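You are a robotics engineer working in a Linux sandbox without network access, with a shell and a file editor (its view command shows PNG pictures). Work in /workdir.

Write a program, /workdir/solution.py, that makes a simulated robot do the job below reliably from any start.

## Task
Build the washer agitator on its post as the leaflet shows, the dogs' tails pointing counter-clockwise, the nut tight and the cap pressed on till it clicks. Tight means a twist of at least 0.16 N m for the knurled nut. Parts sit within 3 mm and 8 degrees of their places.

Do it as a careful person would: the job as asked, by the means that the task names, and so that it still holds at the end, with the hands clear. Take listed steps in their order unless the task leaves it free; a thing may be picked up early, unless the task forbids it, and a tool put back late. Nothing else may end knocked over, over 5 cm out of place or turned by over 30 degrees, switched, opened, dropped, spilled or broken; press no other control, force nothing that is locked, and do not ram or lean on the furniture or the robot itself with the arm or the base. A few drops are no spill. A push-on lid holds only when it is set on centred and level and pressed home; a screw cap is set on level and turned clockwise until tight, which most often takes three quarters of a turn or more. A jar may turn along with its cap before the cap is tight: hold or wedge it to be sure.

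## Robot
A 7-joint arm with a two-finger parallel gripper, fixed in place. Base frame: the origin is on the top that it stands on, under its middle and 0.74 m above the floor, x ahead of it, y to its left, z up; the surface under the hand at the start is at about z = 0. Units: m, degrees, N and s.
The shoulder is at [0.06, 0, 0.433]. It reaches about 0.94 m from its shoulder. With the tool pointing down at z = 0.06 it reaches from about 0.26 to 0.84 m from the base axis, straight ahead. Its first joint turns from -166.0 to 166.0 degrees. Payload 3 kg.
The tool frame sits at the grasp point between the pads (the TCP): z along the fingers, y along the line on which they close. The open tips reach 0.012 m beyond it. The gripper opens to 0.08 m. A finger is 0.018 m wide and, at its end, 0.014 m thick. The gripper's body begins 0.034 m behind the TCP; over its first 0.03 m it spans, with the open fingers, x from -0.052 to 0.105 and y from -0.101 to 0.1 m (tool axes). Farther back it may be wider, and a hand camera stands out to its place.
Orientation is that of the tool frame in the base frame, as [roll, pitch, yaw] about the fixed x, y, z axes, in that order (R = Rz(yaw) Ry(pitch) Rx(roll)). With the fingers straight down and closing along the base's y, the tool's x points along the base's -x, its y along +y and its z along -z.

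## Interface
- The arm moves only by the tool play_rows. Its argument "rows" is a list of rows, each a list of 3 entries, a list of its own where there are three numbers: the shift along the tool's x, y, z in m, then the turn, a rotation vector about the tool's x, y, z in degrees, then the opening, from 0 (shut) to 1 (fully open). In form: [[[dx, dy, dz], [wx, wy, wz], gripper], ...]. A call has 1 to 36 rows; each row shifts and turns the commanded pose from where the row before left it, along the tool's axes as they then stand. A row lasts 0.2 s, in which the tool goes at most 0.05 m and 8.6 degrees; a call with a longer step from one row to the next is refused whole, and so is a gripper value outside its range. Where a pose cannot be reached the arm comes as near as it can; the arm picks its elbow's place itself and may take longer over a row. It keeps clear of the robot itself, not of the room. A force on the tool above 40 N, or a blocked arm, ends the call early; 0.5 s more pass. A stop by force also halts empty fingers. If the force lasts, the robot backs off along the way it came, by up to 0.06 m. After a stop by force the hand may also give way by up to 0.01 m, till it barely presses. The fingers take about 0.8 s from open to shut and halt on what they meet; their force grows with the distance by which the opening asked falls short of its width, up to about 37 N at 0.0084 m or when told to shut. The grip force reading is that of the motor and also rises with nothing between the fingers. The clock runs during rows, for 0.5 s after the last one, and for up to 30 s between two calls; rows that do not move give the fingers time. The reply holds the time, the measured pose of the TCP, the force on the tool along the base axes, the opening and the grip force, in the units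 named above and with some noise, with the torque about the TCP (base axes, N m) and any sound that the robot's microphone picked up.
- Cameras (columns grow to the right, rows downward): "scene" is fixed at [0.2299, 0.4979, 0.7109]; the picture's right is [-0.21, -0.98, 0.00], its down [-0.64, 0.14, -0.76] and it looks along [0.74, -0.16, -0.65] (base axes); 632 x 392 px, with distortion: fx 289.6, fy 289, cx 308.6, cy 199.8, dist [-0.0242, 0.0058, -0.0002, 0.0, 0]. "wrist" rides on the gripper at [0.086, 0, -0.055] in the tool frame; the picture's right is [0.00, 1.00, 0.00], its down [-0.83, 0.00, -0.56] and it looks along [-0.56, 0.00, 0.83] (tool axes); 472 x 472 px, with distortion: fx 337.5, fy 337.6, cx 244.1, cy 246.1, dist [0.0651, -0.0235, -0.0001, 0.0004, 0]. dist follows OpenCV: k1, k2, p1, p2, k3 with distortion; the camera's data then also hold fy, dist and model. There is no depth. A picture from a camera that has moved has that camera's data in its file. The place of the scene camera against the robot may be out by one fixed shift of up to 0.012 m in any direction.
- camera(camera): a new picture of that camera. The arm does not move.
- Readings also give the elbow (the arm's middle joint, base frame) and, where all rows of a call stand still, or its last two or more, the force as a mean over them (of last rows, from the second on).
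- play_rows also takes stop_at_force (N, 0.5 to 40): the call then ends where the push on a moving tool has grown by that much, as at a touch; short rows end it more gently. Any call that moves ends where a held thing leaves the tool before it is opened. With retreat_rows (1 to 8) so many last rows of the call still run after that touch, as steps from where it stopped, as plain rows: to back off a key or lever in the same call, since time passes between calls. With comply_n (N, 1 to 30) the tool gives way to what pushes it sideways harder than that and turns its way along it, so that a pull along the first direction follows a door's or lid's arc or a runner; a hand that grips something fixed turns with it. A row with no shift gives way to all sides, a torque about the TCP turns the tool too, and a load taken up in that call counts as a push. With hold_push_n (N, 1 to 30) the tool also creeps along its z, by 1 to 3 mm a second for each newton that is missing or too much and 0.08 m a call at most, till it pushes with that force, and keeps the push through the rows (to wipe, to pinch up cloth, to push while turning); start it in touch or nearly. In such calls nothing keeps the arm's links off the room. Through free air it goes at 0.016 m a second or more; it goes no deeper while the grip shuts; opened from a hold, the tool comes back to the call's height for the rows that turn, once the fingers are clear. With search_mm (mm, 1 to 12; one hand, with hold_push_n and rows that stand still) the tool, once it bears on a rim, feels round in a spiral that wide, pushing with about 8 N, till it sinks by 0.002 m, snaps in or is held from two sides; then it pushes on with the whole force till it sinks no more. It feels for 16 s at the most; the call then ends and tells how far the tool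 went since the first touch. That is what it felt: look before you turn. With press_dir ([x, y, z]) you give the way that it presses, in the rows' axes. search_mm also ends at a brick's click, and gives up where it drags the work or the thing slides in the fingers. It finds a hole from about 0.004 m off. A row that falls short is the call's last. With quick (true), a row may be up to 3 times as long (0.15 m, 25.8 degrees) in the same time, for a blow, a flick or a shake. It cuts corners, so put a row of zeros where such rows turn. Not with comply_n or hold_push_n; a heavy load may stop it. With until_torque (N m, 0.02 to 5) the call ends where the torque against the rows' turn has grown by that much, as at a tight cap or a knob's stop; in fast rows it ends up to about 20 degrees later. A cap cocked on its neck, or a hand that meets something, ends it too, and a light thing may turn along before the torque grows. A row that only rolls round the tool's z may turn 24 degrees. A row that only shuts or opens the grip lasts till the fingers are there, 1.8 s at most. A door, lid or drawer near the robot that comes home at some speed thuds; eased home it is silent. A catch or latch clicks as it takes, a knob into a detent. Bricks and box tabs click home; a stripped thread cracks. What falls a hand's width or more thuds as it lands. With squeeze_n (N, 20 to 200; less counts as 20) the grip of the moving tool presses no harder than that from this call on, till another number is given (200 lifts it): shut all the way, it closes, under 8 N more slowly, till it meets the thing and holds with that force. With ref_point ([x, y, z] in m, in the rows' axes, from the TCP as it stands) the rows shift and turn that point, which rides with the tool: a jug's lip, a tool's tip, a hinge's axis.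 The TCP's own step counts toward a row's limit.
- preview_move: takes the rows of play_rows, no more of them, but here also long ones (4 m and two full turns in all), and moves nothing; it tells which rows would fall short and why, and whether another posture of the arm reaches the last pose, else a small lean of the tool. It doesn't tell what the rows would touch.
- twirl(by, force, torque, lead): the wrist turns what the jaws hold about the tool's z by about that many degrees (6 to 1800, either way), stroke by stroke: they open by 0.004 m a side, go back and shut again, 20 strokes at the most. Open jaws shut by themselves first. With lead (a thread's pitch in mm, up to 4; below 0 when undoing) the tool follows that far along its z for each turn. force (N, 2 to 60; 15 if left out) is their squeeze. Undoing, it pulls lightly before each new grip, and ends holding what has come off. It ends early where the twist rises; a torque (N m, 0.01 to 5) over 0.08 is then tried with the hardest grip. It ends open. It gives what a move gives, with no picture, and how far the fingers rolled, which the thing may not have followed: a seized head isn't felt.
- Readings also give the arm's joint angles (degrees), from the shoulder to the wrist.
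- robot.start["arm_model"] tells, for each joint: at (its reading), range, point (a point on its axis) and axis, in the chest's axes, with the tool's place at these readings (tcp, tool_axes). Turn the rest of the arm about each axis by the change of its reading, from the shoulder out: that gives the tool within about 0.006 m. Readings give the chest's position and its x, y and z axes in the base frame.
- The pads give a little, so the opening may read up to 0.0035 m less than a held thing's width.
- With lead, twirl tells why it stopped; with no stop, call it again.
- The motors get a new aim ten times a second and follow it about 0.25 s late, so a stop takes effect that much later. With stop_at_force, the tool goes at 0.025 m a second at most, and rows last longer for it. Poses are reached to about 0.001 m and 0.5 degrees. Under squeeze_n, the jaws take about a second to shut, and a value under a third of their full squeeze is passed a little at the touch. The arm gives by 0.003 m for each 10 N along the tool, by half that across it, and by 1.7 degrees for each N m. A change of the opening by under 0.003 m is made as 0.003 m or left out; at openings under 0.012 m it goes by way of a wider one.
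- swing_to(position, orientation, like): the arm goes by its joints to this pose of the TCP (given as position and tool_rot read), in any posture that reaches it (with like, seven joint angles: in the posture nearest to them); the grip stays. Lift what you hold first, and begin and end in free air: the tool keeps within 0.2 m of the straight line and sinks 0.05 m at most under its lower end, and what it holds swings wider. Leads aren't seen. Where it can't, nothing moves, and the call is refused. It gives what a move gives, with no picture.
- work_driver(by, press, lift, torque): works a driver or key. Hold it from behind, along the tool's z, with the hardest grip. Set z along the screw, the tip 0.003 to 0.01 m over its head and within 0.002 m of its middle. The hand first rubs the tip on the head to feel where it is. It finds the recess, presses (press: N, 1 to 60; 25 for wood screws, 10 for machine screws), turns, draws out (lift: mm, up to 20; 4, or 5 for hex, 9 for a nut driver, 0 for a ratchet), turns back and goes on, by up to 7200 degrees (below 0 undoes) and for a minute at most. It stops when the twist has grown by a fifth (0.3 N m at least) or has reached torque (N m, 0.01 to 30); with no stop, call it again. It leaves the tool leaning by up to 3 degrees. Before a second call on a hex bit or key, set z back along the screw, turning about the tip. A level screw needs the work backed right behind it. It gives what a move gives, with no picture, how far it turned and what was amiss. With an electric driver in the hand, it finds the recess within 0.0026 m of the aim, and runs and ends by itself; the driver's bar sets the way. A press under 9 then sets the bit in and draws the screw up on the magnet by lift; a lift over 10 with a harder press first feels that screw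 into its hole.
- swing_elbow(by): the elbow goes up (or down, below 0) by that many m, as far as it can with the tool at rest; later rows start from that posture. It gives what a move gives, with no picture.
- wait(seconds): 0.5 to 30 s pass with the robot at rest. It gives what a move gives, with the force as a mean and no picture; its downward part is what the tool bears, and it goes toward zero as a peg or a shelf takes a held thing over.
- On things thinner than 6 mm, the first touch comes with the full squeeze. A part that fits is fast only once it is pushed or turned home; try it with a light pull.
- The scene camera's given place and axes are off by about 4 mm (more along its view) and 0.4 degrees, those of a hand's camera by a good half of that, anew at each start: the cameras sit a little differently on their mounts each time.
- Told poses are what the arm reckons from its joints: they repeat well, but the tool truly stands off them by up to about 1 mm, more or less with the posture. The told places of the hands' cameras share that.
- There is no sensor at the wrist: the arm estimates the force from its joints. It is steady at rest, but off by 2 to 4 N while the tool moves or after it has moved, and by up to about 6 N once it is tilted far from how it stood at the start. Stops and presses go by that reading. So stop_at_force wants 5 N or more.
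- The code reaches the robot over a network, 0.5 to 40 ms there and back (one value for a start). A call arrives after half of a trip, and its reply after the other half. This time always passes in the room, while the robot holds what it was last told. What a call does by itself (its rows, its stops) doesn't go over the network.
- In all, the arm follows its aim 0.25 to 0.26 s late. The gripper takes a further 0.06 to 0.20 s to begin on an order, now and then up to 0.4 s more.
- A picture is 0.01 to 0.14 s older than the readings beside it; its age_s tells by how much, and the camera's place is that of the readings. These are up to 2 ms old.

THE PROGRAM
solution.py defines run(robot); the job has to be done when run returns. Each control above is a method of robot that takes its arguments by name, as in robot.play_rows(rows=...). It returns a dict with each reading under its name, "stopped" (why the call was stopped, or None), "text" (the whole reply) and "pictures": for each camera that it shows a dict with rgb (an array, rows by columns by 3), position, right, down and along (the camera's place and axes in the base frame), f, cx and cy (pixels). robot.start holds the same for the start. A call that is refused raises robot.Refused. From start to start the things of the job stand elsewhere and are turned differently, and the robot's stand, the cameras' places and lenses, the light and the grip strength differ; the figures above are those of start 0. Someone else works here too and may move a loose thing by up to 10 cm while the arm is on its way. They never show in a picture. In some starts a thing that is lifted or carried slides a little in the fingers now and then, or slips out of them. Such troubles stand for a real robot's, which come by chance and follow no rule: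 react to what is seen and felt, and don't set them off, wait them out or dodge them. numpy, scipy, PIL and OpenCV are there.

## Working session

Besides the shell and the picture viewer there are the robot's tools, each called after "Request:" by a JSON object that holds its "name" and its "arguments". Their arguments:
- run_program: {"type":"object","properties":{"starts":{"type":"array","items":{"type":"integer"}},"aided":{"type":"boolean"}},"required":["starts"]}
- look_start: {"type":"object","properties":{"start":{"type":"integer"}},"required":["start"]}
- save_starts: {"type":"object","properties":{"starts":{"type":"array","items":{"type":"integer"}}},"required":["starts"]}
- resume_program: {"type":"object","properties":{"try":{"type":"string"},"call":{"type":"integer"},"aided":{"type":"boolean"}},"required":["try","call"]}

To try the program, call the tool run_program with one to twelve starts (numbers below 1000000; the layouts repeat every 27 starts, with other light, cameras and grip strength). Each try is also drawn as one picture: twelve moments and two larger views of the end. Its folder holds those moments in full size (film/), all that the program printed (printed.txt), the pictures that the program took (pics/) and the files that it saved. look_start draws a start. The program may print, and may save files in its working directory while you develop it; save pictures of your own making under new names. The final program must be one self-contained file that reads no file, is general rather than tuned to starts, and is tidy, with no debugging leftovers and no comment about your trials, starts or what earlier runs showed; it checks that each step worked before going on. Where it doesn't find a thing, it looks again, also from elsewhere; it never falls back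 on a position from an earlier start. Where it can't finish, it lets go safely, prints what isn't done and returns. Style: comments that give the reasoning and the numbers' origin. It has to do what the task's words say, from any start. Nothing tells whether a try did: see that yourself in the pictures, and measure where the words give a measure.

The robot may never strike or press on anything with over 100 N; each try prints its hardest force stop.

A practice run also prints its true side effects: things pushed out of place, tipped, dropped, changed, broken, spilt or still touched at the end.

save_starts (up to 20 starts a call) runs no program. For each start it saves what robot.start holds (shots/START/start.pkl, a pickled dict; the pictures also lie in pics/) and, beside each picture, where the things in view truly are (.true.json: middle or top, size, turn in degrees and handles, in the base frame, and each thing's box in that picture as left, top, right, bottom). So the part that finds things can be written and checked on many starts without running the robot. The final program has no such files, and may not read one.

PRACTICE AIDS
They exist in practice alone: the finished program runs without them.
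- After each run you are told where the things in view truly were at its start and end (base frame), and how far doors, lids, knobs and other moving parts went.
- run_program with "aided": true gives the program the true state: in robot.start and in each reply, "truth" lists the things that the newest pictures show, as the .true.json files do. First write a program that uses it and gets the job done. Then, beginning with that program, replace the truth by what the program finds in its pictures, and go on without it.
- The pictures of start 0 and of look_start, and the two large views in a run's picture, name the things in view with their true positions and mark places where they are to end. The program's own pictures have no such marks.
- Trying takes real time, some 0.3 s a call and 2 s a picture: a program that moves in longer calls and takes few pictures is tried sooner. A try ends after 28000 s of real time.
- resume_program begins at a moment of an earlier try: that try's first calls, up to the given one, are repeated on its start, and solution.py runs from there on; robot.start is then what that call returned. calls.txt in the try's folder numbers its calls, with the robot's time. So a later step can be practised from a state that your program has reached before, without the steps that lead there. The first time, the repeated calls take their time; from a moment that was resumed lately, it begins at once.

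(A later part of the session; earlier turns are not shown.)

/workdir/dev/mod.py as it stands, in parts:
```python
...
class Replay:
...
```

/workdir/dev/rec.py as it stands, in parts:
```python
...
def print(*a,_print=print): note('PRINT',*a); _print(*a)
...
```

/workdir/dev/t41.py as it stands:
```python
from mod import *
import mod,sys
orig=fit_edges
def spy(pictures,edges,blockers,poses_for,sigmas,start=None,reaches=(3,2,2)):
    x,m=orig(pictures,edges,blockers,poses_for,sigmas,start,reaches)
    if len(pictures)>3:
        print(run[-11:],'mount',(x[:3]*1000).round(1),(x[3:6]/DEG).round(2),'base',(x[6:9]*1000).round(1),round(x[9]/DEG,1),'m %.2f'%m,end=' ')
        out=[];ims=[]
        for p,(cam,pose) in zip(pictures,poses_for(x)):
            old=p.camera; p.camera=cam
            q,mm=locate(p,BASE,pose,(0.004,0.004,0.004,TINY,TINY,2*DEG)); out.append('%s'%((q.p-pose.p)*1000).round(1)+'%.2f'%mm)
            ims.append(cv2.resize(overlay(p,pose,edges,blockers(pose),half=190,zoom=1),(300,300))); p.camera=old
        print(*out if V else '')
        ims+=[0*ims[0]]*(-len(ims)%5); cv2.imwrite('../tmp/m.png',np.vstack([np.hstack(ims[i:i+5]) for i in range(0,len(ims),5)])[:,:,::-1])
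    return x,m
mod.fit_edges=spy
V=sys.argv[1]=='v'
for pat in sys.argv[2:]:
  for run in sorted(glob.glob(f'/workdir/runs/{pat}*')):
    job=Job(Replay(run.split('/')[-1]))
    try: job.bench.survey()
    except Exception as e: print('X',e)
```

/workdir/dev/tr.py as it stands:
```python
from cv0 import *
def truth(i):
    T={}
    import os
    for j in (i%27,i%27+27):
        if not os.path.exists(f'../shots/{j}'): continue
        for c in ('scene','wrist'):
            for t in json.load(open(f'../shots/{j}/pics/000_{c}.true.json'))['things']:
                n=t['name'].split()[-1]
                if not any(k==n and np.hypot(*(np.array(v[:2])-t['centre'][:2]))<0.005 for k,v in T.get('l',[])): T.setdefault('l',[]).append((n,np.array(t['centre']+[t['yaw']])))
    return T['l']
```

```bash
cd /workdir; cat src/f_bench.py
```

```text
# ---------------------------------------------------------------------------------------------
# The bench: where the base, the leaflet and the parts are
# ---------------------------------------------------------------------------------------------

TINY = 1e-5  # a range for what is not to be fitted
# Shares of a thing's edges in sight. A right pose matches over half of them, a wrong one mostly under a quarter.
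GOOD_MATCH = 0.35  # enough to tell that a thing is there
FAIR_MATCH = 0.45  # enough to steer by
SURE_MATCH = 0.6  # needed after a wide search, which finds some match anywhere
HEADINGS = np.arange(0, 360, 15) * DEG


def table_map(pictures, name, places):
    """For places on the table, the largest share of a colour class in any picture."""
    return np.max([picture.sample(picture.usable * picture.classes[name], places) for picture in pictures], axis=0)


class Bench:
    """What has been seen on the table. The arm's Room is kept in step with it."""

    def __init__(self, arm):
        self.arm = arm
        self.base = None
        self.loose = []  # parts that lie on the table
        self.stack = []  # parts that are in their places
        start = arm.robot.start["pictures"]
        self.survey_pictures = [Picture(start["scene"]), Picture(start["wrist"], arm)]
        self.leaflet = None  # the middle of its foot, with x pointing toward the wall
        self.let_downs = []  # (part's name, place) where a closer look did not show what the survey had

    def put(self, thing, pose=None):
        thing.pose = pose or thing.pose
        self.arm.room.clouds[thing] = thing.cloud()

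    def forget(self, thing):
        self.arm.room.clouds.pop(thing, None)
        for things in (self.loose, self.stack):
            if thing in things:
                things.remove(thing)

    def add_to_stack(self, part, seat):
        self.forget(part)
        self.stack.append(part)
        self.put(part, seat)

    def lying_about(self, kind):
        return [thing for thing in self.loose if thing.kind.name == kind.name]

    def over_base(self, place):
        return level_distance(place, self.base.pose.p) < 0.05

    def ground(self, places):
        """The height of what lies under these places: the table, the base's plate, or a wide face of the stack."""
        base = self.base.pose
        x, y, _ = np.moveaxis(base.inverse()(places), -1, 0)
        height = base.p[2] + 0.004 * (np.maximum(np.abs(x), np.abs(y)) < 0.085)
        for thing in (self.base, *self.stack):
            for frame, radius, _, top in thing.kind.cylinders(thing.pose):
                if radius > 0.02:
                    height = np.maximum(height, np.where(np.hypot(x, y) < radius, frame.p[2] + top, -1))
        return height

    def go(self, poses, costs=None):
        """Goes to the best of these poses."""
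        arm = self.arm
        costs = np.zeros(len(poses)) if costs is None else costs
        approach = arm.choose([Approach([pose], cost) for pose, cost in zip(poses, costs)], FULL_OPENING)
        if approach is None:
            raise Trouble("the arm has no clear pose to look from")
        arm.travel(approach)
        return approach

    def look_at(self, place, distance, tilts=(34, 20, 5, 55), facing=None, target=None):
        """A picture with the place in its middle, at the first of these tilts if that is easy. At 34 degrees the
        camera looks straight down. `facing` rates the headings. Views past things in front of the target are avoided."""
        poses, costs, others = [], [], self.arm.room.points([target])
        for heading, tilt in itertools.product(HEADINGS, tilts):
            camera = Pose(np.zeros(3), hand_axes(heading, tilt * DEG)) * self.arm.mount
            eye = place - distance * camera.R[:, 2]
            poses.append(Pose(eye - camera.p, hand_axes(heading, tilt * DEG)))
            hidden = target and ramp(-distance_to_line(others, eye, place + UP * 0.012), -target.kind.radius - 0.01, 0)
            costs.append(abs(tilts[0] - tilt) / 30 + 5 * (hidden or 0) + (facing(heading) if facing else 0))
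        self.go(poses, costs)
        return self.arm.look()

    def look_at_base(self, side, tilt, height=0.05):
        """A picture of the base, with the hand's camera side turned by `side` from the arm's own direction."""
        base = self.base.pose.p
        wanted = self.arm.kinematics.azimuth(base) + side * DEG
        return self.look_at(base + UP * height, 0.23, (tilt,), lambda heading: 4 * wrap(heading - wanted) ** 2)

    def look_around(self, place):
        """Six pictures from high over a place. Only the last joint turns, so the arm stays off the wall."""
        arm = self.arm
        toward_robot = arm.kinematics.azimuth(place) + np.pi
        hub = self.go([Pose(place * [1, 1, 0] + UP * 0.40, hand_axes(toward_robot, 0))])
        arm.hub = (hub.poses[0], hub.joints)
        pictures = []
        for roll in np.linspace(105, -195, 6) * DEG:
            arm.swing(Pose(hub.poses[0].p, hand_axes(toward_robot - roll, 0)), np.append(hub.joints[:6], roll))
            pictures.append(arm.look())
        return pictures

    def survey(self):
        self.find_base()
        self.find_leaflet()
        self.find_parts()
        self.calibrate()
        self.search_table()

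    def survey_again(self, thorough):
        self.survey_pictures = self.look_around(self.base.pose.p)
        self.search_table(thorough)

    def search_table(self, thorough=False):
        """Finds the loose parts. Takes pictures from more places if asked to, or as long as one is missing."""
        self.find_parts()
        for side in (180, 135, 225, 90, 270):
            if thorough or len(self.loose) + len(self.stack) < len(STEPS):
                with suppress(Trouble):  # a place that can't be looked at is left out
                    place = self.base.pose.p + 0.28 * level(self.leaflet.yaw + side * DEG)
                    self.survey_pictures.append(self.look_at(place, 0.36))
                    self.find_parts()

    def find_base(self):
        arm, pictures, tried = self.arm, list(self.survey_pictures), []
        for _ in range(4):
            places, score = score_map(pictures, BASE.looks, (0.3, 0), 0.75)
            reach = np.linalg.norm(places - arm.kinematics.shoulder * [1, 1, 0], axis=-1)
            score *= (reach > 0.25) & (reach < 0.7) & (places[..., 0] > 0)
            for place in tried:
                score *= np.linalg.norm(places - place, axis=-1) > 0.08
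            peaks = [place for value, place in best_places(places, score, 1, 0.1) if value > 0.1]
            tried.append(peaks[0] if peaks else arm.pose.p * [1, 1, 0])
            self.survey_pictures = self.look_around(tried[-1])
            pictures += self.survey_pictures
            for _, place in best_places(*score_map(self.survey_pictures, BASE.looks, tried[-1], 0.1), 1, 0.1):
                pose, match = max((locate(picture, BASE, Pose.upright(place), (0.012, 0.012, 0.002, TINY, TINY, 46 * DEG))
                                   for picture in self.survey_pictures[::2]), key=lambda found: found[1])
                if match > 0.4:
                    self.forget(self.base)
                    self.base = Thing(BASE, pose.at_height(0))
                    self.put(self.base)
                    return
        raise Trouble("the base was not found")

    def find_leaflet(self):
        """The leaflet's foot is a straight border, 0.42 m long, between the table and white paper. It
        stands about square to the base's plate and faces it; it leans back toward the wall."""
        base, room, cell = self.base.pose, self.arm.room, 0.005
        best = (0.0, None, None)
        for side, skew in itertools.product(range(4), np.arange(-15, 16, 3) * DEG):
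            frame = Pose.upright(base.p, base.yaw + side * 90 * DEG + skew)
            places = frame(table_grid((0.45, 0), 0.45, cell))
            white, table = (table_map(self.survey_pictures, name, places) for name in ("white", "table"))
            paper, front = (cv2.blur(image, (5, round(0.42 / cell)), borderType=cv2.BORDER_CONSTANT)
                            for image in (white * (1 - table), table))
            score = np.pad(paper[:, 6:] * front[:, :-6], ((0, 0), (3, 3)))
            top = np.unravel_index(np.argmax(score), score.shape)
            if score[top] > best[0]:
                best = (score[top], Pose(places[top], frame.R), level(base.yaw + side * 90 * DEG))
        score, foot, away = best
        if score < 0.25:
            raise Trouble("the leaflet was not found")
        room.clouds["leaflet"] = foot(sheet_points((-0.005, -0.225, 0), (0.193, 0, 0.270), (0, 0.45, 0), 0.012))
        # The strip along the wall holds other things, such as a box of detergent.
        room.walls = [(foot.p + 0.27 * away, -away, np.inf), (foot.p + 0.09 * away, -away, 0.2)]
        room.floor, self.leaflet = 0.0, foot

    def likely_places(self, pictures, kind, middle, half, count):
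        """The best (score, place) peaks for a loose part in a square on the table."""
        places, score = score_map(pictures, kind.looks, middle, half, self.ground)
        score *= np.linalg.norm(places - self.arm.kinematics.shoulder * [1, 1, 0], axis=-1) < 0.95
        # The corners of the robot's black plate look much like a dark part.
        score *= 1 - 0.6 * np.all((places[..., :2] > STAND[0] - 0.03) & (places[..., :2] < STAND[1] + 0.03), axis=-1)
        # Only a small part that has fallen can lie on the base, and only a dog's colour is not the base's own.
        score *= np.where(places[..., 2] > 0.003, {DOG.name: 0.8, NUT.name: 0.25}.get(kind.name, 0), 1)
        for dog in (thing for thing in self.stack if thing.kind is DOG):
            score *= np.linalg.norm(places - dog.pose(DOG.middle), axis=-1) > 0.022
        behind, beside, _ = np.moveaxis(self.leaflet.inverse()(places), -1, 0)
        score *= behind < np.where(np.abs(beside) < 0.22, 0.0, 0.08)  # the leaflet has pictures of the parts
        for name, place in self.let_downs:
            score *= 1 - 0.5 * (name == kind.name) * (np.linalg.norm(places - place, axis=-1) < 0.02)
        return best_places(places, score, count, 0.03)

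    def find_parts(self):
        """Finds the parts that are not yet in their places, in the survey's pictures."""
        for thing in list(self.loose):
            self.forget(thing)
        candidates, wanted = [], list(STEPS[len(self.stack):])
        for kind in dict.fromkeys(wanted):
            peaks = self.likely_places(self.survey_pictures, kind, self.base.pose.p, 0.58, wanted.count(kind) + 2)
            candidates += [(value, kind, place) for value, place in peaks]
        for value, kind, place in sorted(candidates, key=lambda candidate: -candidate[0]):
            taken = any(level_distance(place, thing.pose.p) < 0.6 * (kind.radius + thing.kind.radius) for thing in self.loose)
            if value > 0.1 and kind in wanted and not taken:
                wanted.remove(kind)
                self.loose.append(Thing(kind, Pose.upright(place)))
                self.put(self.loose[-1])

    def measure(self, thing, picture, postures, least=GOOD_MATCH):
        """Finds a loose thing near where it was last seen, and in which of these postures. Tells whether it is there."""
        others = [other for other in (self.base, *self.stack, *self.loose) if other is not thing and other.kind.height > 0.03]
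        best = 0.0
        for _, place in self.likely_places([picture], thing.kind, thing.pose.p, 0.025, 1):
            frame = Pose.upright([*place[:2], self.ground(place)])
            for kind in postures:
                # Shade moves the colour's centre of a large part. A dog's lies short of its middle.
                spread, twist = (0.007, 25 * DEG) if kind.period else (0.025, TINY)
                for yaw in np.arange(0, kind.period + TINY - twist / 2, 45 * DEG):
                    guess = frame * Pose.upright([0, 0, 0], yaw) * Pose.upright(-0.7 * np.array(kind.middle))
                    pose, match = locate(picture, kind, guess, (spread, spread, TINY, TINY, TINY, twist), others, frame)
                    if match > max(best, least):
                        thing.kind, best = kind, match
                        self.put(thing, pose)
        return best > 0

    def inspect(self, part):
        """Looks at a loose part from above, and measures it and its neighbours. Whether a small part has
        fallen over shows surely only from close by and from its side."""
        postures = [kind for kind in dict.fromkeys(STEPS + FALLEN) if kind.name == part.kind.name]
        picture = self.look_at(part.pose.p + UP * part.kind.height / 2, 0.26, target=part)
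        found = self.measure(part, picture, postures, SURE_MATCH if len(postures) > 1 else GOOD_MATCH)
        for thing in self.loose:
            if thing is not part and level_distance(thing.pose.p, part.pose.p) < 0.13:
                self.measure(thing, picture, [thing.kind])
        if found and len(postures) > 1:
            picture = self.look_at(part.pose(part.kind.middle), 0.16, (0, 15, 34, 50),
                                   lambda heading: 2 * abs(np.sin(heading - part.pose.yaw)) * bool(part.kind.period), part)
            found = self.measure(part, picture, postures, FAIR_MATCH)
        if not found:
            self.let_downs.append((part.kind.name, part.pose.p))
            raise Trouble(f"the {part.kind.name} is not where it was")

    def find_on_post(self, kind):
        """A part that has slipped out of the fingers may sit on the post, in its place or higher up.
        Its height is the one at which two pictures from opposite sides agree. Gives it, or None."""
        base, others = self.base.pose, [self.base, *self.stack]
        first, second = (self.look_at_base(side, 0, kind.seat + kind.height) for side in (-90, 90))
        found, best = None, GOOD_MATCH
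        for height in np.arange(kind.seat, kind.entry + 0.01, 0.003):
            pose, match = locate(first, kind, base.raised(height), (0.007, 0.007, TINY, TINY, TINY, kind.period / 2 + TINY), others)
            pose, again = locate(second, kind, pose, (0.001, 0.001, 0.002, 6 * DEG, 6 * DEG, 3 * DEG if kind.period else TINY), others)
            colour = score_map([first, second], kind.looks[:1], pose.p, 0.002, lambda _: pose.p[2])[1].max()
            if min(match, again) > best and colour > 0.3:
                found, best = Thing(kind, pose), min(match, again)
        return found

    def find_dogs(self):
        """The dogs that are on the cam's pins, seen from straight over the post. The cam's middle in the same
        picture takes out the arm's own error."""
        cam, heading = self.stack[STEPS.index(CAM)].pose, heading_and_tilt(self.arm.aim.R)[0]
        picture = self.look_at(cam.p, 0.20, (34,), lambda other: 0.3 * wrap(other - heading) ** 2)
        error = locate(picture, CAM, cam, (0.003, 0.003, TINY, TINY, TINY, 6 * DEG), [self.base])[0].p - cam.p
        dogs = []
        for pin in PINS:
            pose, match = locate(picture, DOG_TOP, cam.shifted(error) * pin, (0.003, 0.004, TINY, TINY, TINY, 45 * DEG), [self.base])
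            # A bare pin and its arrow match in part, but round it red is 0.6 of blue, and on a dog twice as much as blue.
            red, _, blue = picture.sample(picture.rgb, pose(DOG_HEAD)[None])[0].mean(axis=0)
            if match > GOOD_MATCH and red > 1.2 * blue:
                dogs.append(Thing(DOG, pose.shifted(-error)))
        return dogs

    def free_spots(self, part):
        """Places on the table with room round them, at an easy distance for the arm; the best first."""
        cell, kin = 0.01, self.arm.kinematics
        places = table_grid(self.base.pose.p, 0.45, cell)
        bare = table_map(self.survey_pictures, "table", places) > 0.6
        to_edge = cv2.distanceTransform(bare.astype(np.uint8), cv2.DIST_L2, 5) * cell
        to_others = cKDTree(self.arm.room.points([part])[:, :2]).query(places[..., :2])[0]
        reach = np.linalg.norm(places - kin.shoulder * [1, 1, 0], axis=-1)
        aside = np.abs(wrap(bearing(np.moveaxis(places - kin.shoulder, -1, 0)) - kin.azimuth(self.base.pose.p)))
        score = (1 + np.minimum(to_others, 0.13) - 0.3 * np.maximum(np.abs(reach - 0.56) - 0.1, 0)
                 - 0.03 * np.linalg.norm(places - part.pose.p, axis=-1))
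        score *= (to_edge > part.kind.radius + 0.02) & (to_others > part.kind.radius + 0.03) & (aside < 40 * DEG)
        spots = []
        while len(spots) < 4 and score.max() > 0:
            spots.append(places[np.unravel_index(np.argmax(score), score.shape)] + UP * self.base.pose.p[2])
            score *= np.linalg.norm(places - spots[-1], axis=-1) > 0.07
        return spots

    def calibrate(self):
        """The camera sits a few millimetres off its told place. The base, whose sizes are known, is seen
        from near and far and from several sides; that fixes both the camera's place and the base's."""
        arm, base = self.arm, self.base.pose
        pictures = self.survey_pictures + [self.look_at_base(*view) for view in ((-90, 44), (180, 44), (180, 0), (90, 44))]

        def poses_for(x):
            mount = arm.mount * Pose(x[:3], turn(x[3:6]))
            return [(picture.tool * mount, Pose.upright(base.p + x[6:9], base.yaw + x[9])) for picture in pictures]

        sigmas = [0.003, 0.003, 0.005] + [0.4 * DEG] * 3 + [0.005, 0.005, 0.001, 2 * DEG]
        x, match = fit_edges(pictures, BASE.edges, BASE.blockers, poses_for, sigmas, reaches=(12, 8, 5, 3, 2, 2))
        if match < 0.45:
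            raise Trouble("the base's outline does not fit its pictures")
        for picture, (camera, _) in zip(pictures, poses_for(x)):
            picture.camera = camera
        self.put(self.base, poses_for(x)[0][1])
        arm.room.clouds["plate"] = self.base.pose(sheet_points((-0.085, -0.085, 0.005), (0.17, 0, 0), (0, 0.17, 0), 0.006))
        arm.mount = arm.mount * Pose(x[:3], turn(x[3:6]))
```

```bash
cd /workdir; cat src/g_job.py
```

```text
# ---------------------------------------------------------------------------------------------
# The hand: gripping, carrying and letting go
# ---------------------------------------------------------------------------------------------

STAND_OFF = 0.07  # this far back along the fingers, a part lies in the middle of the hand camera's picture
TOUCH = 6  # N; the force reading is off by up to 4 N in a move


def backed(pose, by=STAND_OFF):
    return pose.shifted(-by * pose.R[:, 2])


@dataclass
class Grip:
    """A way to hold a part: the tool's pose in the part's frame, the width between the pads, and the
    opening with which the fingers come down round the part."""
    tool: Pose
    width: float
    room: float
    cost: float = 0.0

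    def approach(self, pose):
        return Approach([backed(pose * self.tool), pose * self.tool], self.cost, label=self)


def finger_depth(tilt):
    """How far the fingers' lowest corner lies under the TCP."""
    return 0.009 * abs(np.sin(tilt)) + 0.012 * np.cos(tilt)


def grip_on(kind, heading, tilt, cost=0.0, short=0.0):
    """A grip with the fingers' lowest corner 2 mm over what lies under them, `short` of the part's middle."""
    middle, width = np.array(kind.middle), kind.width
    if kind.across and abs(np.cos(heading)) < 0.9:
        middle, width = middle / 7, kind.across  # a dog's round head holds; its tapered tail would be squeezed out
    elif kind in (RING, CAM, KEEPER):
        short = max(short, 0.002)  # the hand's body then passes the post with more room
    elif kind is DOG and 0 <= tilt < 25 * DEG:
        short = max(short, 0.003)  # a steep finger would else reach the short stop pin of the next dog
    place = middle - short * level(heading) + UP * (kind.finger_floor + 0.002 + finger_depth(tilt))
    return Grip(Pose(place, hand_axes(heading, tilt)), width, min(kind.width + 0.018, FULL_OPENING), cost)


def all_grips(kind):
    """The grips that serve to move a part about on the table."""
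    headings = [(heading, 0) for heading in HEADINGS]
    if kind.across:
        headings = [(side + skew * DEG, abs(skew) / 10) for side in (0, np.pi) for skew in (0, -12, 12)]
        headings += [(side + skew * DEG, abs(skew) / 20) for side in (-np.pi / 2, np.pi / 2) for skew in range(-45, 46, 15)]
    grips = [grip_on(kind, heading, tilt * DEG, cost) for heading, cost in headings for tilt in (0, 20, 35, 48)]
    # The arm reaches farthest with the hand tilted by 41 degrees. The pads then reach 15 mm beyond the TCP,
    # but only 6 mm at half a dog's height.
    return grips + [grip_on(kind, heading, 41 * DEG, cost + short / 0.003, short) for heading, cost in headings
                    for short in ((0, 0.004) if kind.across else (0, 0.004, 0.008))]


def cramped(grip):
    """The grip made higher and narrower, for a part that lies close to other things."""
    return replace(grip, tool=grip.tool.raised(0.003), room=grip.room - 0.010)


def righting_grips(kind):
    """Grips from which the hand can tilt by 70 degrees, so as to roll a fallen part over its edge. On the table
    the hand's body allows tilts up to 48 degrees, and the camera those down to -30."""
    return [grip_on(kind, heading, (45 if np.cos(heading) * kind.roll > 0 else -25) * DEG) for heading in (0, np.pi)]


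class Hand:
    def __init__(self, arm, bench):
        self.arm, self.bench = arm, bench
        self.part = None  # the part between the fingers
        self.held = None  # its pose in the tool frame
        self.gripped = None  # the same, as it was when the fingers had shut
        self.source = None  # the pose from which it was taken
        self.failed = []  # tool poses at which a grip came to nothing

    @property
    def holding(self):
        return self.part is not None and self.arm.grip_force > 10 and self.arm.opening > 0.005

    @property
    def foot(self):
        """The held part's pose, from the arm's readings."""
        return self.arm.pose * self.held

    def tool_for(self, pose):
        """The tool's pose that puts the held part at this pose; a round part may keep its turn."""
        if not self.part.kind.period:
            pose = Pose.upright(pose.p, (self.arm.aim * self.held).yaw)
        return pose * self.held.inverse()

    def plan_pick(self, part, grips, pose=None, skip=()):
        def has_failed(tool):
            return any(np.linalg.norm(tool.p - other.p) < 0.01 and np.linalg.norm(turn_vector(tool.R @ other.R.T)) < 20 * DEG
                       for other in self.failed)

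        approaches = [grip.approach(pose or part.pose) for grip in grips]
        approaches = [approach for approach in approaches if not has_failed(approach.poses[-1])]
        return self.arm.choose(approaches, grips[0].room, [part, *skip]) if approaches else None

    def check_place(self, part):
        """Measures a loose part from close by; it may have been moved since it was last seen."""
        kind = part.kind
        ranges = (0.004, 0.004, TINY, TINY, TINY, 12 * DEG if kind.period else TINY)
        pose, match = locate(self.arm.look(), kind, part.pose, ranges, [self.bench.base])
        if match < GOOD_MATCH:
            raise Trouble(f"the {kind.name} is not where it was")
        self.bench.put(part, pose)

    def grasp(self, part, approach):
        arm, kind, grip = self.arm, part.kind, approach.label
        arm.set_opening(grip.room)
        arm.travel(approach)
        self.check_place(part)
        self.failed.append(part.pose * grip.tool)
        arm.move(backed(part.pose * grip.tool), backed(part.pose * grip.tool, 0.035), step=0.015)
        arm.move(part.pose * grip.tool, step=0.005, stop_at_force=8)
        if distance_to_line(arm.room.clouds["stand"], (arm.pose * arm.mount).p, part.pose.p) > 0.02:
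            self.check_place(part)  # unless the robot's own plate is in the camera's way
        held = arm.pose.inverse() * part.pose
        arm.set_opening(0.0)
        if abs(arm.opening - grip.width) > 0.005:
            raise Trouble(f"the fingers did not close on the {kind.name}")
        self.failed.pop()
        self.bench.forget(part)
        self.part, self.held, self.gripped, self.source = part, held, held, part.pose
        arm.load = kind.cylinders(held)

    def pick(self, part, approach):
        """The shutting fingers shift the part a little, and turn one that is gripped askew square to the pads."""
        arm, askew = self.arm, approach.label.width < part.kind.width
        self.grasp(part, approach)
        self.lift_off_post()
        arm.move(arm.aim.raised(0.012), backed(arm.aim.raised(0.012), 0.04), step=0.012)
        if not self.measure(shift=0.0025, twist=50 * DEG if askew else 8 * DEG) and not askew:
            raise Trouble(f"the {part.kind.name} can't be made out in the hand")

    def lift_off_post(self):
        if self.bench.over_base(self.foot.p):
            self.arm.move(self.arm.aim.raised(max(POST_TIP + 0.012 - self.foot.p[2], 0)), step=0.005, stop_at_force=12)

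    def measure(self, picture=None, shift=0.0004, twist=2 * DEG):
        """Finds the part in the hand again, and tells whether it could be made out. It may have slid down the
        pads or turned on them; `shift` and `twist` say how far it may have moved in the level plane."""
        picture = picture or self.arm.look()
        kind, tool = self.part.kind, picture.tool
        self.check_hold()
        frame = Pose.upright(tool.p, heading_and_tilt(tool.R)[0])
        twist = 8 * DEG if kind is CAM else twist if kind.period else TINY  # the cam turns easily on its round hub
        guess, best = tool * self.held, 0.0
        # First near its last pose; then as far as it can go without falling, which is about the pads' length.
        # The wide search has to be clearly better than the narrow one.
        for sunk, ranges, least in ((0.0, (shift, shift, 0.004, 1 * DEG, 6 * DEG, twist), FAIR_MATCH),
                                    (0.009, (0.005, shift, 0.015, 1 * DEG, 25 * DEG, twist), SURE_MATCH)):
            if best < SURE_MATCH:
                pose, match = locate(picture, kind, guess.raised(-sunk), ranges, [self.bench.base, *self.bench.stack], frame.raised(-sunk))
                if match > max(least, best + 0.2):
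                    self.held, best = tool.inverse() * pose, match
        self.part.pose, self.arm.load = tool * self.held, kind.cylinders(self.held)
        return best > 0

    def check_hold(self):
        if not self.holding:
            raise Trouble(f"the {self.part.kind.name} has slipped out of the fingers")

    def check_grip(self):
        """A part may slide by half of what the pads covered. Across, and in their tilt, the fingers and
        the hand's body have only a few millimetres to spare at the post."""
        kind, now, then = self.part.kind, self.held.inverse(), self.gripped.inverse()
        covered = kind.height - kind.finger_floor - 0.002
        if (abs(now.p[2] - then.p[2]) > covered / 2 or level_distance(now.p, then.p) > 0.004
                or abs(turn_vector(then.R.T @ now.R)[1]) > 7 * DEG):
            raise Trouble(f"the {kind.name} has slid in the fingers")

    def lower(self, pose, beyond=0.002, force=TOUCH, step=0.004):
        """Lowers the held part to a little under this pose, or until it meets this force, and tells whether
        it has. Then the push is taken off, or else the hand would spring down when it opens."""
        arm = self.arm
        touched = arm.play(between(arm.aim, self.tool_for(pose.raised(-beyond)), step), stop_at_force=force)
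        if arm.pose.p[2] > arm.aim.p[2] + 0.0007:
            arm.play([arm.aim.at_height(arm.pose.p[2])])
        return bool(touched)

    def let_go(self):
        arm = self.arm
        if arm.asked_opening == 0:
            arm.set_opening(min(arm.opening + 0.010, FULL_OPENING))
        arm.load, self.part = (), None
        arm.move(backed(arm.aim) if arm.is_clear(backed(arm.aim)) else arm.aim.raised(STAND_OFF), step=0.012)
        arm.set_opening(FULL_OPENING)

    def put_down(self, poses):
        """Sets the held part on the table, at the best of these poses."""
        arm, bench, part = self.arm, self.bench, self.part
        tools = [pose * self.held.inverse() for pose in poses]
        approach = arm.choose([Approach([tool.raised(0.04), tool, backed(tool)], label=pose)
                               for tool, pose in zip(tools, poses)], arm.opening + 0.012)
        if approach is None:
            raise Trouble(f"there is no way to set the {part.kind.name} down")
        arm.travel(approach)
        self.check_hold()
        touched = self.lower(approach.label, 0.008)
        self.check_hold()
        if not touched:
            arm.move(approach.poses[0])
            raise Trouble(f"there is nothing under the {part.kind.name}")
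        bench.loose.append(part)
        bench.put(part, approach.label)
        self.let_go()

    def put_aside(self):
        """Gets rid of the held part, which may sit badly in the fingers: back where it came from if that is
        near, or on a free place, or else straight down. The hand stands as it did when it took the part."""
        self.held = self.gripped
        places = [[Pose.upright(spot, yaw) for yaw in HEADINGS[::2]] for spot in self.bench.free_spots(self.part)]
        if not self.bench.over_base(self.source.p):
            places.insert(0 if level_distance(self.foot.p, self.source.p) < 0.06 else len(places), [self.source])
        for poses in places:
            if self.holding:
                with suppress(Trouble):
                    return self.put_down(poses)
        if self.holding:
            self.lower(self.foot.at_height(0))
        self.let_go()

    def relocate(self, part, final_grips):
        """Moves a part to a free place, turned so that it can be taken with one of the final grips."""
        kind = part.kind
        pick = self.plan_pick(part, all_grips(kind)) or self.plan_pick(part, [cramped(grip) for grip in all_grips(kind)])
        if pick is None:
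            self.failed.clear()  # those grips get another chance
            raise Trouble(f"there is no way to grip the {kind.name}")
        options = []
        for spot in self.bench.free_spots(part):
            for yaw in HEADINGS[::2]:
                pose = Pose.upright(spot, yaw)
                down = self.plan_pick(part, [pick.label], pose)
                again = down and (self.plan_pick(part, final_grips, pose) if kind.across else down)
                if again:
                    options.append((down.cost + again.cost, pose))
            if options:
                self.pick(part, pick)
                self.put_down([pose for _, pose in sorted(options, key=lambda option: option[0])[:2]])
                return
        raise Trouble(f"there is no free place for the {kind.name}")

    def take(self, part, grips):
        """Picks a part up with one of these grips; or, if none of them can reach it, moves it to where one can.
        Tells whether it is in the hand."""
        approach = self.plan_pick(part, grips)
        if approach is None:
            self.relocate(part, grips)
        else:
            self.pick(part, approach)
        return approach is not None

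    def roll_over(self):
        """Sets the held part down rolled by 70 degrees about its y axis; it tips the rest of the way by itself."""
        tilt = heading_and_tilt(self.arm.aim.R)[1]
        tilt -= np.sign(tilt) * 70 * DEG
        self.put_down([Pose(spot + UP * (finger_depth(tilt) + 0.003), hand_axes(heading, tilt)) * self.held
                       for spot in self.bench.free_spots(self.part) for heading in HEADINGS[::2]])


# ---------------------------------------------------------------------------------------------
# The job
# ---------------------------------------------------------------------------------------------

TRIES = 8  # for each step
NUT_TWIST = 0.28  # N m; 0.16 is asked for, and the arm's reading of it may be off by 0.1
NUT_PITCH = 1.25  # mm, as for an M8 thread
NUT_TRAVEL = 0.0075  # from where the nut meets the thread down to the auger


class Job:
    def __init__(self, robot):
        self.arm = Arm(robot)
        self.bench = Bench(self.arm)
        self.hand = Hand(self.arm, self.bench)

    def run(self):
        arm, bench = self.arm, self.bench
        try:
            self.keep_trying("Looking over the table", lambda attempt: bench.survey())
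            for count, kind in enumerate(STEPS, 1):
                self.keep_trying(f"Fitting the {kind.name}", lambda attempt: self.install(kind, count, attempt))
            print("The agitator is built.")
        except Trouble as trouble:
            print(f"Stopped: {trouble}. Not done: {', '.join(kind.name for kind in STEPS[len(bench.stack):])}.")
            with suppress(Trouble):
                self.empty_hand()
        if arm.is_clear(arm.aim.raised(0.05)):
            with suppress(Trouble):
                arm.move(arm.aim.raised(0.05))

    def keep_trying(self, name, step):
        for attempt in range(TRIES):
            self.arm.variety = 0.5 * attempt
            try:
                return step(attempt)
            except Trouble as trouble:
                print(f"{name}: {trouble}.")
        raise Trouble(f"{name.lower()} failed {TRIES} times")

    def install(self, kind, count, attempt):
        """Brings the stack up to `count` parts. After a trouble the hand is emptied and the part is sought anew,
        first on the post and then on the table."""
        bench = self.bench
        if attempt:
            self.empty_hand()
            self.resume_on_post(kind)
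            if len(bench.stack) < count:
                bench.survey_again(thorough=attempt % 3 == 0)
        while len(bench.stack) < count:
            self.fetch(kind)
            self.set_on(self.carry_to_post())

    def empty_hand(self):
        """Sets down what the hand still holds, and draws it clear."""
        bench, hand = self.bench, self.hand
        if hand.holding:
            with suppress(Trouble):
                hand.lift_off_post()
            if not bench.over_base(hand.foot.p) or hand.foot.p[2] > POST_TIP:  # what is fast on the post stays there
                return hand.put_aside()
        with suppress(Trouble):  # the way back may lie beyond the arm's reach
            hand.let_go()
        self.arm.set_opening(FULL_OPENING)

    def resume_on_post(self, kind):
        """Finishes the setting of a part that was left on the post, if there is one."""
        bench, hand = self.bench, self.hand
        if kind is DOG:
            parts = self.count_dogs()
        else:  # whether the nut is tight or the cap has clicked doesn't show in a picture
            parts = [part for part in [bench.find_on_post(kind)] if part and (kind in (NUT, CAP) or not self.accept(part))]
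        for part in parts[:1]:
            approach = hand.plan_pick(part, self.setting_grips(kind), skip=[bench.base, *bench.stack])
            if approach:
                hand.grasp(part, approach)
                self.set_on(self.nearest_seat(part))
            elif kind is not DOG:  # a dog may still be taken off with another grip
                raise Trouble(f"there is no way to grip the {kind.name} on the post")

    # Places

    def seats(self, kind):
        """The poses that a part of this kind may end in."""
        bench = self.bench
        if kind is DOG:
            pins = [self.support(DOG).pose * pin for pin in PINS]
            return [pin for pin in pins if all(level_distance(pin.p, thing.pose.p) > 0.01 for thing in bench.stack)]
        yaws = np.arange(4) * 90 * DEG if kind is CAM else HEADINGS
        return [bench.base.pose * Pose.upright(UP * kind.seat, yaw) for yaw in yaws]

    def nearest_seat(self, part):
        return min(self.seats(part.kind), key=lambda seat: level_distance(seat.p, part.pose.p) + 0.001 * abs(wrap(seat.yaw - part.pose.yaw)))

    def accept(self, part):
        """Counts a part as fitted if it is in its place, and tells whether it is. The task allows 3 mm and
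        8 degrees; a part that is caught on something is 6 mm or more off. None can sink below its seat."""
        seat = self.nearest_seat(part)
        off = seat.inverse() * part.pose
        in_place = (np.hypot(*off.p[:2]) < 0.0022 and off.p[2] < 0.003 and off.lean < 5 * DEG
                    and (not part.kind.period or abs(off.yaw) < 5 * DEG))
        if in_place:
            self.bench.add_to_stack(part, seat)
        return in_place

    def count_dogs(self):
        """Counts the dogs anew, since a finger may have nudged an earlier one. Gives those that lie askew on their pins."""
        dogs = self.bench.find_dogs()
        for dog in [thing for thing in self.bench.stack if thing.kind is DOG]:
            self.bench.forget(dog)
        return [dog for dog in dogs if not self.accept(dog)]

    def support(self, kind):
        """What a part of this kind is lined up with."""
        return self.bench.stack[STEPS.index(CAM)] if kind is DOG else self.bench.base

    def plan_setting(self, kind, tool):
        """The best way to bring a part, with the tool at this pose in its frame, down onto one of its seats."""
        bench, approaches = self.bench, []
        for seat in self.seats(kind):
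            approaches.append(Approach([seat.at_height(POST_TIP + 0.020) * tool, seat * tool, backed(seat * tool)], label=seat))
        return self.arm.choose(approaches, kind.width + 0.008, skip=[bench.base, *bench.stack])

    def setting_grips(self, kind):
        """The grips with which a part of this kind can be brought to its place. Grips that lie a period
        apart need the same moves there. A dog is gripped with the camera toward the post."""
        period, grips = kind.period or 15 * DEG, []
        for rank, tilt in enumerate(np.radians(kind.tilts)):
            for heading in [np.pi] if kind is DOG else HEADINGS[:round(period / (15 * DEG))]:
                plan = self.plan_setting(kind, grip_on(kind, heading, tilt).tool)
                if plan:
                    grips += [grip_on(kind, heading + k * period, tilt, 0.3 * rank + plan.cost)
                              for k in range(round(2 * np.pi / period))]
        if not grips:
            raise Trouble(f"there is no way to bring the {kind.name} to its place")
        return grips

    def fetch(self, kind):
        """Takes a part of this kind, gripped so that it can be set in its place."""
        arm, bench, hand = self.arm, self.bench, self.hand
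        if not bench.lying_about(kind):
            raise Trouble(f"no {kind.name} is to be seen")
        part = min(bench.lying_about(kind),
                   key=lambda thing: level_distance(thing.pose.p, bench.base.pose.p) + arm.variety * arm.chance.random() / 4)
        for _ in range(8):  # moving it aside and righting it take up to five rounds
            bench.inspect(part)
            if part.kind.roll:
                if hand.take(part, righting_grips(part.kind)):
                    hand.roll_over()
            elif hand.take(part, self.setting_grips(kind)):
                return
        raise Trouble(f"the {kind.name} can't be gripped the right way")

    def carry_to_post(self):
        """Brings the held part over its seat, which it gives."""
        hand, kind = self.hand, self.hand.part.kind
        hand.check_grip()
        approach = self.plan_setting(kind, hand.held.inverse())
        if approach is None:
            raise Trouble(f"there is no way to bring the {kind.name} to its place")
        self.arm.travel(approach)
        self.arm.sounds = ""
        return approach.label

    # Setting

    def hover(self, place, seen, height):
        """Brings the part in line with its seat, with its foot at this height. The part and its support are
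        then measured in one picture, so that the camera's and the arm's own errors drop out. `place` is the
        seat in the support's frame, and `seen` the support's pose. Gives that pose as it is seen from here."""
        arm, bench, hand = self.arm, self.bench, self.hand
        goal, support = hand.tool_for((seen * place).at_height(height)), self.support(hand.part.kind)
        arm.move(arm.aim.at_height(max(arm.aim.p[2], goal.p[2])), goal, step=0.005, stop_at_force=TOUCH + 2)
        picture = arm.look()
        if not hand.measure(picture) and height > POST_TIP + 0.005:  # lower down, the post may hide a dog
            raise Trouble(f"the {hand.part.kind.name} can't be made out in the hand")
        hand.check_grip()
        others = [thing for thing in (bench.base, *bench.stack, hand.part) if thing is not support]
        pose, match = locate(picture, support.kind, support.pose, (0.003, 0.003, 0.001, TINY, TINY, 6 * DEG), others)
        if match > FAIR_MATCH:
            seen = pose
        arm.move(hand.tool_for((seen * place).at_height(height)))
        return seen

    def feel_in(self):
        """Lets the part, which bears on a rim, feel round for the way in and go down it. A search that runs
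        out of time leaves the arm pushing, with its aim about 5 mm under the tool."""
        arm = self.arm
        if not arm.play([arm.aim] * 4, hold_push_n=10, search_mm=2.5, press_dir=(arm.aim.R.T @ -UP).tolist()):
            arm.play([arm.aim.raised(0.006)] * 3)
            arm.aim = arm.pose

    def set_on(self, seat):
        """Lowers the held part to its seat, fixes it there, lets go and looks whether it has stayed."""
        arm, bench, hand = self.arm, self.bench, self.hand
        part, kind, count = hand.part, hand.part.kind, len(bench.stack)
        seen = support = self.support(kind).pose
        place = support.inverse() * seat
        if hand.foot.p[2] > POST_TIP + 0.005:
            seen = self.hover(place, seen, hand.foot.p[2])
        for attempt in range(3):
            if attempt or hand.foot.p[2] > kind.entry:
                seen = self.hover(place, seen, kind.entry + 0.004)
            if {NUT: self.screw_on, CAP: self.press_on}.get(kind, self.slide_on)(seen * place, attempt):
                break
        else:
            raise Trouble(f"the {kind.name} does not go down to its place")
        if kind.period:
            self.true_up(Pose(seen.p, support.R) * place)
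        hand.let_go()
        if kind is DOG:
            self.count_dogs()
        else:
            ranges = (0.002, 0.002, 0.008, TINY, TINY, 6 * DEG if kind.period else TINY)
            part.pose, match = locate(arm.look(), kind, seen * place, ranges, [bench.base, *bench.stack])
            if match > GOOD_MATCH:
                self.accept(part)
        if len(bench.stack) <= count:
            raise Trouble(f"the {kind.name} has not stayed in its place")

    def true_up(self, seat):
        """The cam can turn by 5 degrees either way on the post, and a dog that slides onto its pin takes it
        along. This steers the held part back to the middle of that play. The arm stops up to 1 mm short of
        its aim, so what is left is added to the aim again."""
        for _ in range(4):
            off = seat.inverse() * self.hand.foot
            beside = off.p[1] if self.hand.part.kind is DOG else 0.0
            if abs(beside) > 0.0005 or abs(off.yaw) > 1.2 * DEG:
                self.arm.play([seat * Pose.upright([0, -0.8 * beside, 0], -off.yaw) * seat.inverse() * self.arm.aim] * 3)

    def is_down(self, seat):
        """Whatever a part can catch on lies 6 mm or more over its seat, and beside its pin a dog is 9 mm off."""
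        foot = self.hand.foot.p
        return foot[2] < seat.p[2] + 0.0025 and level_distance(foot, seat.p) < 0.0045

    def slide_on(self, seat, attempt):
        """A retry turns the part by half of the play of the cam's square bore."""
        self.hand.lower(seat * Pose.upright([0, 0, 0], (0, 2.5, -2.5)[attempt] * DEG))
        if not self.is_down(seat):
            self.feel_in()
        self.hand.measure()
        return self.is_down(seat)

    def press_on(self, seat, attempt):
        """The cap snaps over its last millimetre with about 10 N. The arm gives by 9 mm under 30 N."""
        hand = self.hand
        if not self.slide_on(seat, attempt):
            return False
        hand.lower(hand.foot, beyond=0.011, force=30 if attempt else 20, step=0.001)
        hand.measure()
        return self.is_down(seat) and ("snap" in self.arm.sounds or "click" in self.arm.sounds)

    def screw_on(self, seat, attempt):
        arm = self.arm
        if not self.slide_on(seat.raised(NUT_TRAVEL), attempt):
            return False
        for _ in range(6):  # a call gives two to three of the six turns
            stopped = arm.call("twirl", by=1800, force=20, torque=NUT_TWIST, lead=NUT_PITCH)
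            arm.aim, arm.asked_opening = arm.pose, arm.opening
            if stopped and self.nut_is_tight():
                return True
        raise Trouble("the nut does not get tight")

    def nut_is_tight(self):
        """The twist is read at rest, where the reading is steady. The arm gives by 1.7 degrees for each
        N m and the pads by more, so a step of 0.8 degrees adds about 0.15 N m to a nut that holds."""
        arm = self.arm
        arm.set_opening(0.0)
        slack, tight = arm.reply["ft_torque"][2], False
        for _ in range(8):
            if not tight:
                arm.play([arm.aim * Pose.upright([0, 0, 0], 0.8 * DEG)] * 3)
                tight = abs(arm.reply["ft_torque"][2] - slack) > NUT_TWIST
        arm.set_opening(NUT.width + 0.012)
        return tight


def run(robot):
    Job(robot).run()
```

```bash
cd /workdir/dev; time python3 t41.py v 039_start67 037_start67 039_start7 2>&1 | cut -c1-400
```

```text
039_start67 mount [ 1.3 -2.3  2.5] [ 0.2  -0.17 -0.61] base [-1.2  2.6 -3.2] 0.4 m 0.75 [ 0.  -0.1 -0.2]0.91 [-0.3  0.  -0.4]0.91 [ 0.3  0.2 -0.8]0.90 [-0.1  0.2 -0.4]0.87 [0.1 0.3 0. ]0.91 [ 0.3 -0.1  0.1]0.95 [-4.2 -0.9  0.4]0.87 [-2.8  1.5  0.6]0.87 [-0.1 -0.2  0.6]0.84 [-0.1 -0.3  0.3]0.85
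037_start67 mount [0.9 0.4 1.5] [ 0.4  -0.27 -0.26] base [-1.1  2.7 -1.1] 0.1 m 0.72 [-0.1 -0.2 -0.1]0.90 [-0.3  0.2 -0.8]0.89 [ 0.1  0.4 -1. ]0.90 [ 0.3  0.1 -0.7]0.87 [ 0.2  0.1 -0.4]0.91 [-0.1 -0.3 -0.2]0.94 [-3.7  0.5 -1.1]0.87 [-0.9  0.9 -0.9]0.88 [-0.1 -0.4  0.3]0.96 [-0.9 -2.2 -0.9]0.86
039_start72 mount [-0.2 -1.1 -1.4] [ 0.2   0.02 -0.24] base [ 2.9 -1.4  0.5] 0.1 m 0.82 [0.1 0.  0.2]0.80 [-0.2 -0.5 -0.1]0.83 [ 0.4  0.2 -0.7]0.83 [ 0.2  0.1 -0.8]0.82 [-0.  -0.1  0.3]0.83 [0.  0.1 0.3]0.80 [-0.1 -0.   0.1]0.75 [ 0.1 -0.1  0.1]0.89 [ 0.1  0.2 -0.2]0.85 [-0.2 -0.   0.1]0.77
039_start73 mount [-0.3 -1.2  0.6] [-0.4   0.1  -0.03] base [2.1 1.3 0.3] 0.1 m 0.74 [-0.4  0.  -0.2]0.61 [-0.4  0.1 -0.8]0.72 [-0.1  0.3 -0.9]0.82 [ 0.2  0.1 -0.4]0.66 [-0.3 -0.  -0.4]0.75 [ 0.  -0.4 -0.2]0.84 [-0.1 -0.  -0. ]0.80 [ 0.1 -0.1  0.2]0.86 [ 0.4 -0.3  0.1]0.65 [-0.   0.1  0.3]0.68
039_start74 mount [ 1.7 -0.7  3.1] [-0.2   0.2   0.02] base [-4.1 -0.9  0.5] 0.1 m 0.80 [-0.5 -0.3  0. ]0.82 [ 0.2  0.2 -0.4]0.85 [ 0.3 -0.2 -0.4]0.80 [-0.1 -0.4 -0. ]0.80 [ 0.1 -0.1  0.2]0.88 [ 0.2 -0.1  0. ]0.85 [0.  0.2 0.1]0.74 [-0.4 -0.   0.2]0.83 [ 0.1  0.2 -0.2]0.82 [-0.  -0.1  0.1]0.80
039_start75 mount [ 1.4 -0.  -0.1] [-0.15  0.13  0.26] base [ 3.5 -1.1  0.2] 0.1 m 0.89 [-0.4 -0.1 -0.4]0.92 [-0.2  0.1 -0.9]0.90 [-0.   0.2 -0.8]0.85 [ 0.1  0.2 -0.2]0.85 [ 0.  -0.2  0.3]0.88 [ 0.1 -0.   0.3]0.84 [0.  0.1 0.1]0.89 [-0.1 -0.1  0.3]0.92 [ 0.4  0.1 -0.3]0.93 [ 0.2 -0.   0. ]0.89
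039_start76 mount [ 1.7  0.7 -0.4] [-0.22  0.33  0.06] base [-3.  -3.8  0.6] -0.0 m 0.83 [0.3 0.  0.2]0.83 [0.1 0.1 0. ]0.85 [ 0.   0.  -0.3]0.83 [0.2 0.1 0.1]0.82 [ 0.3 -0.1 -0.2]0.88 [-0.1  0.2  0.2]0.86 [-0.8  0.6  0.4]0.85 [-0.1 -0.   0.1]0.85 [0.2 0.2 0.2]0.85 [ 0.  -0.5  0.4]0.79
039_start77 mount [-0.8  1.6  0.2] [0.12 0.05 0.27] base [-0.6 -0.3  0.5] -0.7 m 0.80 [-0.  -0.5 -0.6]0.80 [-0.5 -0.2 -0.8]0.80 [ 0.2 -0.  -0.9]0.78 [-0.3 -0.2 -0.8]0.84 [ 0.2 -0.3 -0.6]0.87 [-0.1 -0.3 -0.2]0.84 [0.  0.2 0.1]0.81 [ 0.2 -0.   0.5]0.78 [ 0.1  0.2 -0.2]0.88 [0.1 0.2 0. ]0.77
039_start78 mount [ 2.4 -1.2 -2.8] [-0.31 -0.27  0.01] base [-0.3 -0.2 -0.5] 0.0 m 0.78 [-0.1 -0.1 -0.6]0.93 [-0.2  0.2 -1.4]0.91 [-0.   0.2 -1. ]0.88 [ 0.2  0.4 -0.2]0.87 [-0.  -0.2 -0.2]0.88 [-0.   0.1 -0.2]0.89 [-0.1 -1.6  0.2]0.86 [0.1 0.1 0.4]0.89 [ 0.3 -0.6 -0.3]0.89 [ 1.5 -0.4  0.6]0.87
039_start79 mount [ 0.9 -0.5  3.4] [-0.18 -0.07 -0.22] base [-1.8  1.9  0.8] 0.3 m 0.82 [-0.3 -0.6 -0.7]0.72 [ 0.1 -0.4 -1.1]0.80 [-0.1 -0.4 -0.8]0.74 [-0.1 -0.2 -0.7]0.80 [ 0.  -0.5 -0.5]0.82 [-0.3 -0.4 -0.4]0.85 [0.  0.2 0.2]0.81 [0.1 0.1 0.3]0.94 [ 0.6  0.  -0.4]0.93 [-0.   0.3  0.5]0.79
real	2m4.491s
user	2m7.184s
sys	0m6.984s
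```

```bash
cd /workdir/dev; cat > t42.py <<'E'
from mod import *
import sys
for run in sys.argv[1:]:
    r=Replay(run); print(run)
    n=0; prev=None
    for k,(name,kw,rep) in enumerate(r.log[:40]):
        if isinstance(rep,str): print(k,name,'REFUSED'); continue
        if name=='camera':
            n+=1
            if n>=6:
                pic=rep['pictures']['wrist']
                print(k,'camera',{a:b for a,b in pic.items() if a in('age_s',)},[a for a in rep if a not in('text','pictures','truth')] if n==6 else '', rep.get('position'), rep.get('t'))
            if n>=10: break
        elif n>=5:
            print(k,name,'goal',np.round(kw.get('position',[0]),4),'got',rep['position'],np.round(rep['tool_rot'],1),'J',rep['joint angles'],'t',rep['t'])
E
python3 t42.py 039_start67 039_start78 039_start72 | cut -c1-260
```

```text
039_start67
12 swing_to goal [ 0.4905 -0.0203  0.4   ] got [0.4909, -0.0201, 0.4] [-179.9   -0.2   12.5] J [-1.2, -18.0, -1.5, 143.0, -0.4, 54.9, -194.9] t 15.8
13 camera {'age_s': 0.037} ['stopped', 'taken'] None None
14 swing_to goal [0.4929 0.0404 0.1785] got [0.4932, 0.0407, 0.1785] [-180.   -44.2  -89.9] J [19.4, 20.1, -1.2, 136.7, -53.6, 54.8, -27.5] t 26.4
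15 camera {'age_s': 0.045}  None None
16 swing_to goal [ 0.555  -0.0215  0.1785] got [0.5545, -0.0216, 0.1779] [-179.7  -44.1  179.8] J [-1.6, 39.1, -0.3, 100.3, -1.3, 84.6, -1.2] t 28.5
17 camera {'age_s': 0.042}  None None
18 swing_to goal [ 0.4484 -0.0215  0.1855] got [0.4482, -0.0217, 0.1856] [ 179.9    0.  -179.8] J [-3.3, 6.0, 0.1, 157.9, 0.3, 16.2, -3.7] t 31.0
19 camera {'age_s': 0.016}  None None
20 swing_to goal [ 0.4484 -0.0215  0.22  ] got [0.4486, -0.0215, 0.2205] [ 179.9    0.  -179.7] J [-3.3, -0.9, 0.1, 158.3, 0.2, 22.6, -3.7] t 32.1
21 swing_to goal [ 0.4931 -0.0836  0.22  ] got [0.493, -0.0832, 0.2203] [-180.   -44.    89.9] J [-22.2, 15.5, -1.9, 135.1, 47.1, 61.1, 30.7] t 34.0
22 swing_to goal [ 0.4931 -0.0836  0.1785] got [0.4928, -0.0835, 0.1782] [179.9 -44.   90.1] J [-22.2, 21.7, -1.3, 133.7, 49.6, 57.8, 26.6] t 34.9
23 camera {'age_s': 0.021}  None None
039_start78
12 swing_to goal [0.4869 0.0357 0.4   ] got [0.4866, 0.0358, 0.3997] [-179.9    0.    19.9] J [6.2, -18.5, -1.4, 143.3, -0.5, 55.2, -194.8] t 15.6
13 camera {'age_s': 0.044} ['stopped', 'taken'] None None
14 swing_to goal [0.489  0.0943 0.1775] got [0.4895, 0.094, 0.1771] [179.8 -44.1 -89.7] J [24.7, 22.0, 0.3, 133.2, -48.1, 58.2, -26.7] t 26.7
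15 camera {'age_s': 0.037}  None None
16 swing_to goal [0.5524 0.0315 0.1775] got [0.553, 0.0317, 0.1776] [-180.   -44.1  179.8] J [3.2, 39.0, -0.4, 100.6, 2.3, 84.4, 1.8] t 28.8
17 camera {'age_s': 0.035}  None None
18 swing_to goal [0.4461 0.0315 0.1855] got [0.4457, 0.0316, 0.1851] [179.8  -0.1 179.8] J [5.3, 5.9, -0.5, 158.1, 1.0, 16.1, 4.0] t 31.2
19 camera {'age_s': 0.038}  None None
20 swing_to goal [0.4461 0.0315 0.22  ] got [0.4457, 0.0316, 0.2197] [-179.9    0.1  179.9] J [5.4, -1.1, -0.7, 158.7, -0.4, 22.3, 5.2] t 32.4
21 swing_to goal [ 0.4896 -0.0318  0.22  ] got [0.4899, -0.0318, 0.2195] [-180.   -44.    90.1] J [-15.8, 13.1, -1.8, 139.2, 52.1, 57.7, 31.5] t 34.4
22 swing_to goal [ 0.4896 -0.0318  0.1775] got [0.4898, -0.0314, 0.1776] [-179.9  -44.1   90. ] J [-15.9, 19.6, -1.1, 137.7, 55.2, 54.6, 26.9] t 35.3
23 camera {'age_s': 0.028}  None None
039_start72
12 swing_to goal [0.4931 0.0318 0.4   ] got [0.4929, 0.0321, 0.3998] [-179.9    0.    19.3] J [5.5, -17.4, -1.3, 142.4, -0.3, 55.1, -194.8] t 15.2
13 camera {'age_s': 0.022} ['stopped', 'taken'] None None
14 swing_to goal [0.4864 0.0938 0.1778] got [0.486, 0.0937, 0.1774] [179.8 -43.9 -89.8] J [23.9, 21.6, 1.1, 133.9, -48.3, 58.0, -26.3] t 26.6
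15 camera {'age_s': 0.024}  None None
16 swing_to goal [0.5498 0.0318 0.1778] got [0.5499, 0.0317, 0.1781] [-179.9  -44.1  179.9] J [2.9, 38.5, 0.1, 101.5, 2.0, 84.1, 2.0] t 28.6
17 camera {'age_s': 0.039}  None None
18 swing_to goal [0.4434 0.0318 0.1855] got [0.4436, 0.032, 0.1852] [179.7   0.1 179.9] J [4.8, 5.6, 0.0, 158.7, 0.9, 15.6, 4.1] t 31.1
19 camera {'age_s': 0.038}  None None
20 swing_to goal [0.4434 0.0318 0.22  ] got [0.4435, 0.0319, 0.2199] [179.8   0.  180. ] J [4.8, -1.4, -0.1, 159.1, 0.6, 22.2, 4.3] t 32.2
21 swing_to goal [ 0.4878 -0.0315  0.22  ] got [0.4882, -0.0312, 0.2196] [-180.   -44.    89.7] J [-15.3, 12.7, -2.3, 139.8, 52.6, 57.5, 31.3] t 34.1
22 swing_to goal [ 0.4878 -0.0315  0.1778] got [0.4874, -0.0319, 0.1775] [179.9 -44.1  90. ] J [-15.5, 19.3, -1.6, 138.2, 55.7, 54.5, 26.5] t 35.0
23 camera {'age_s': 0.027}  None None
```

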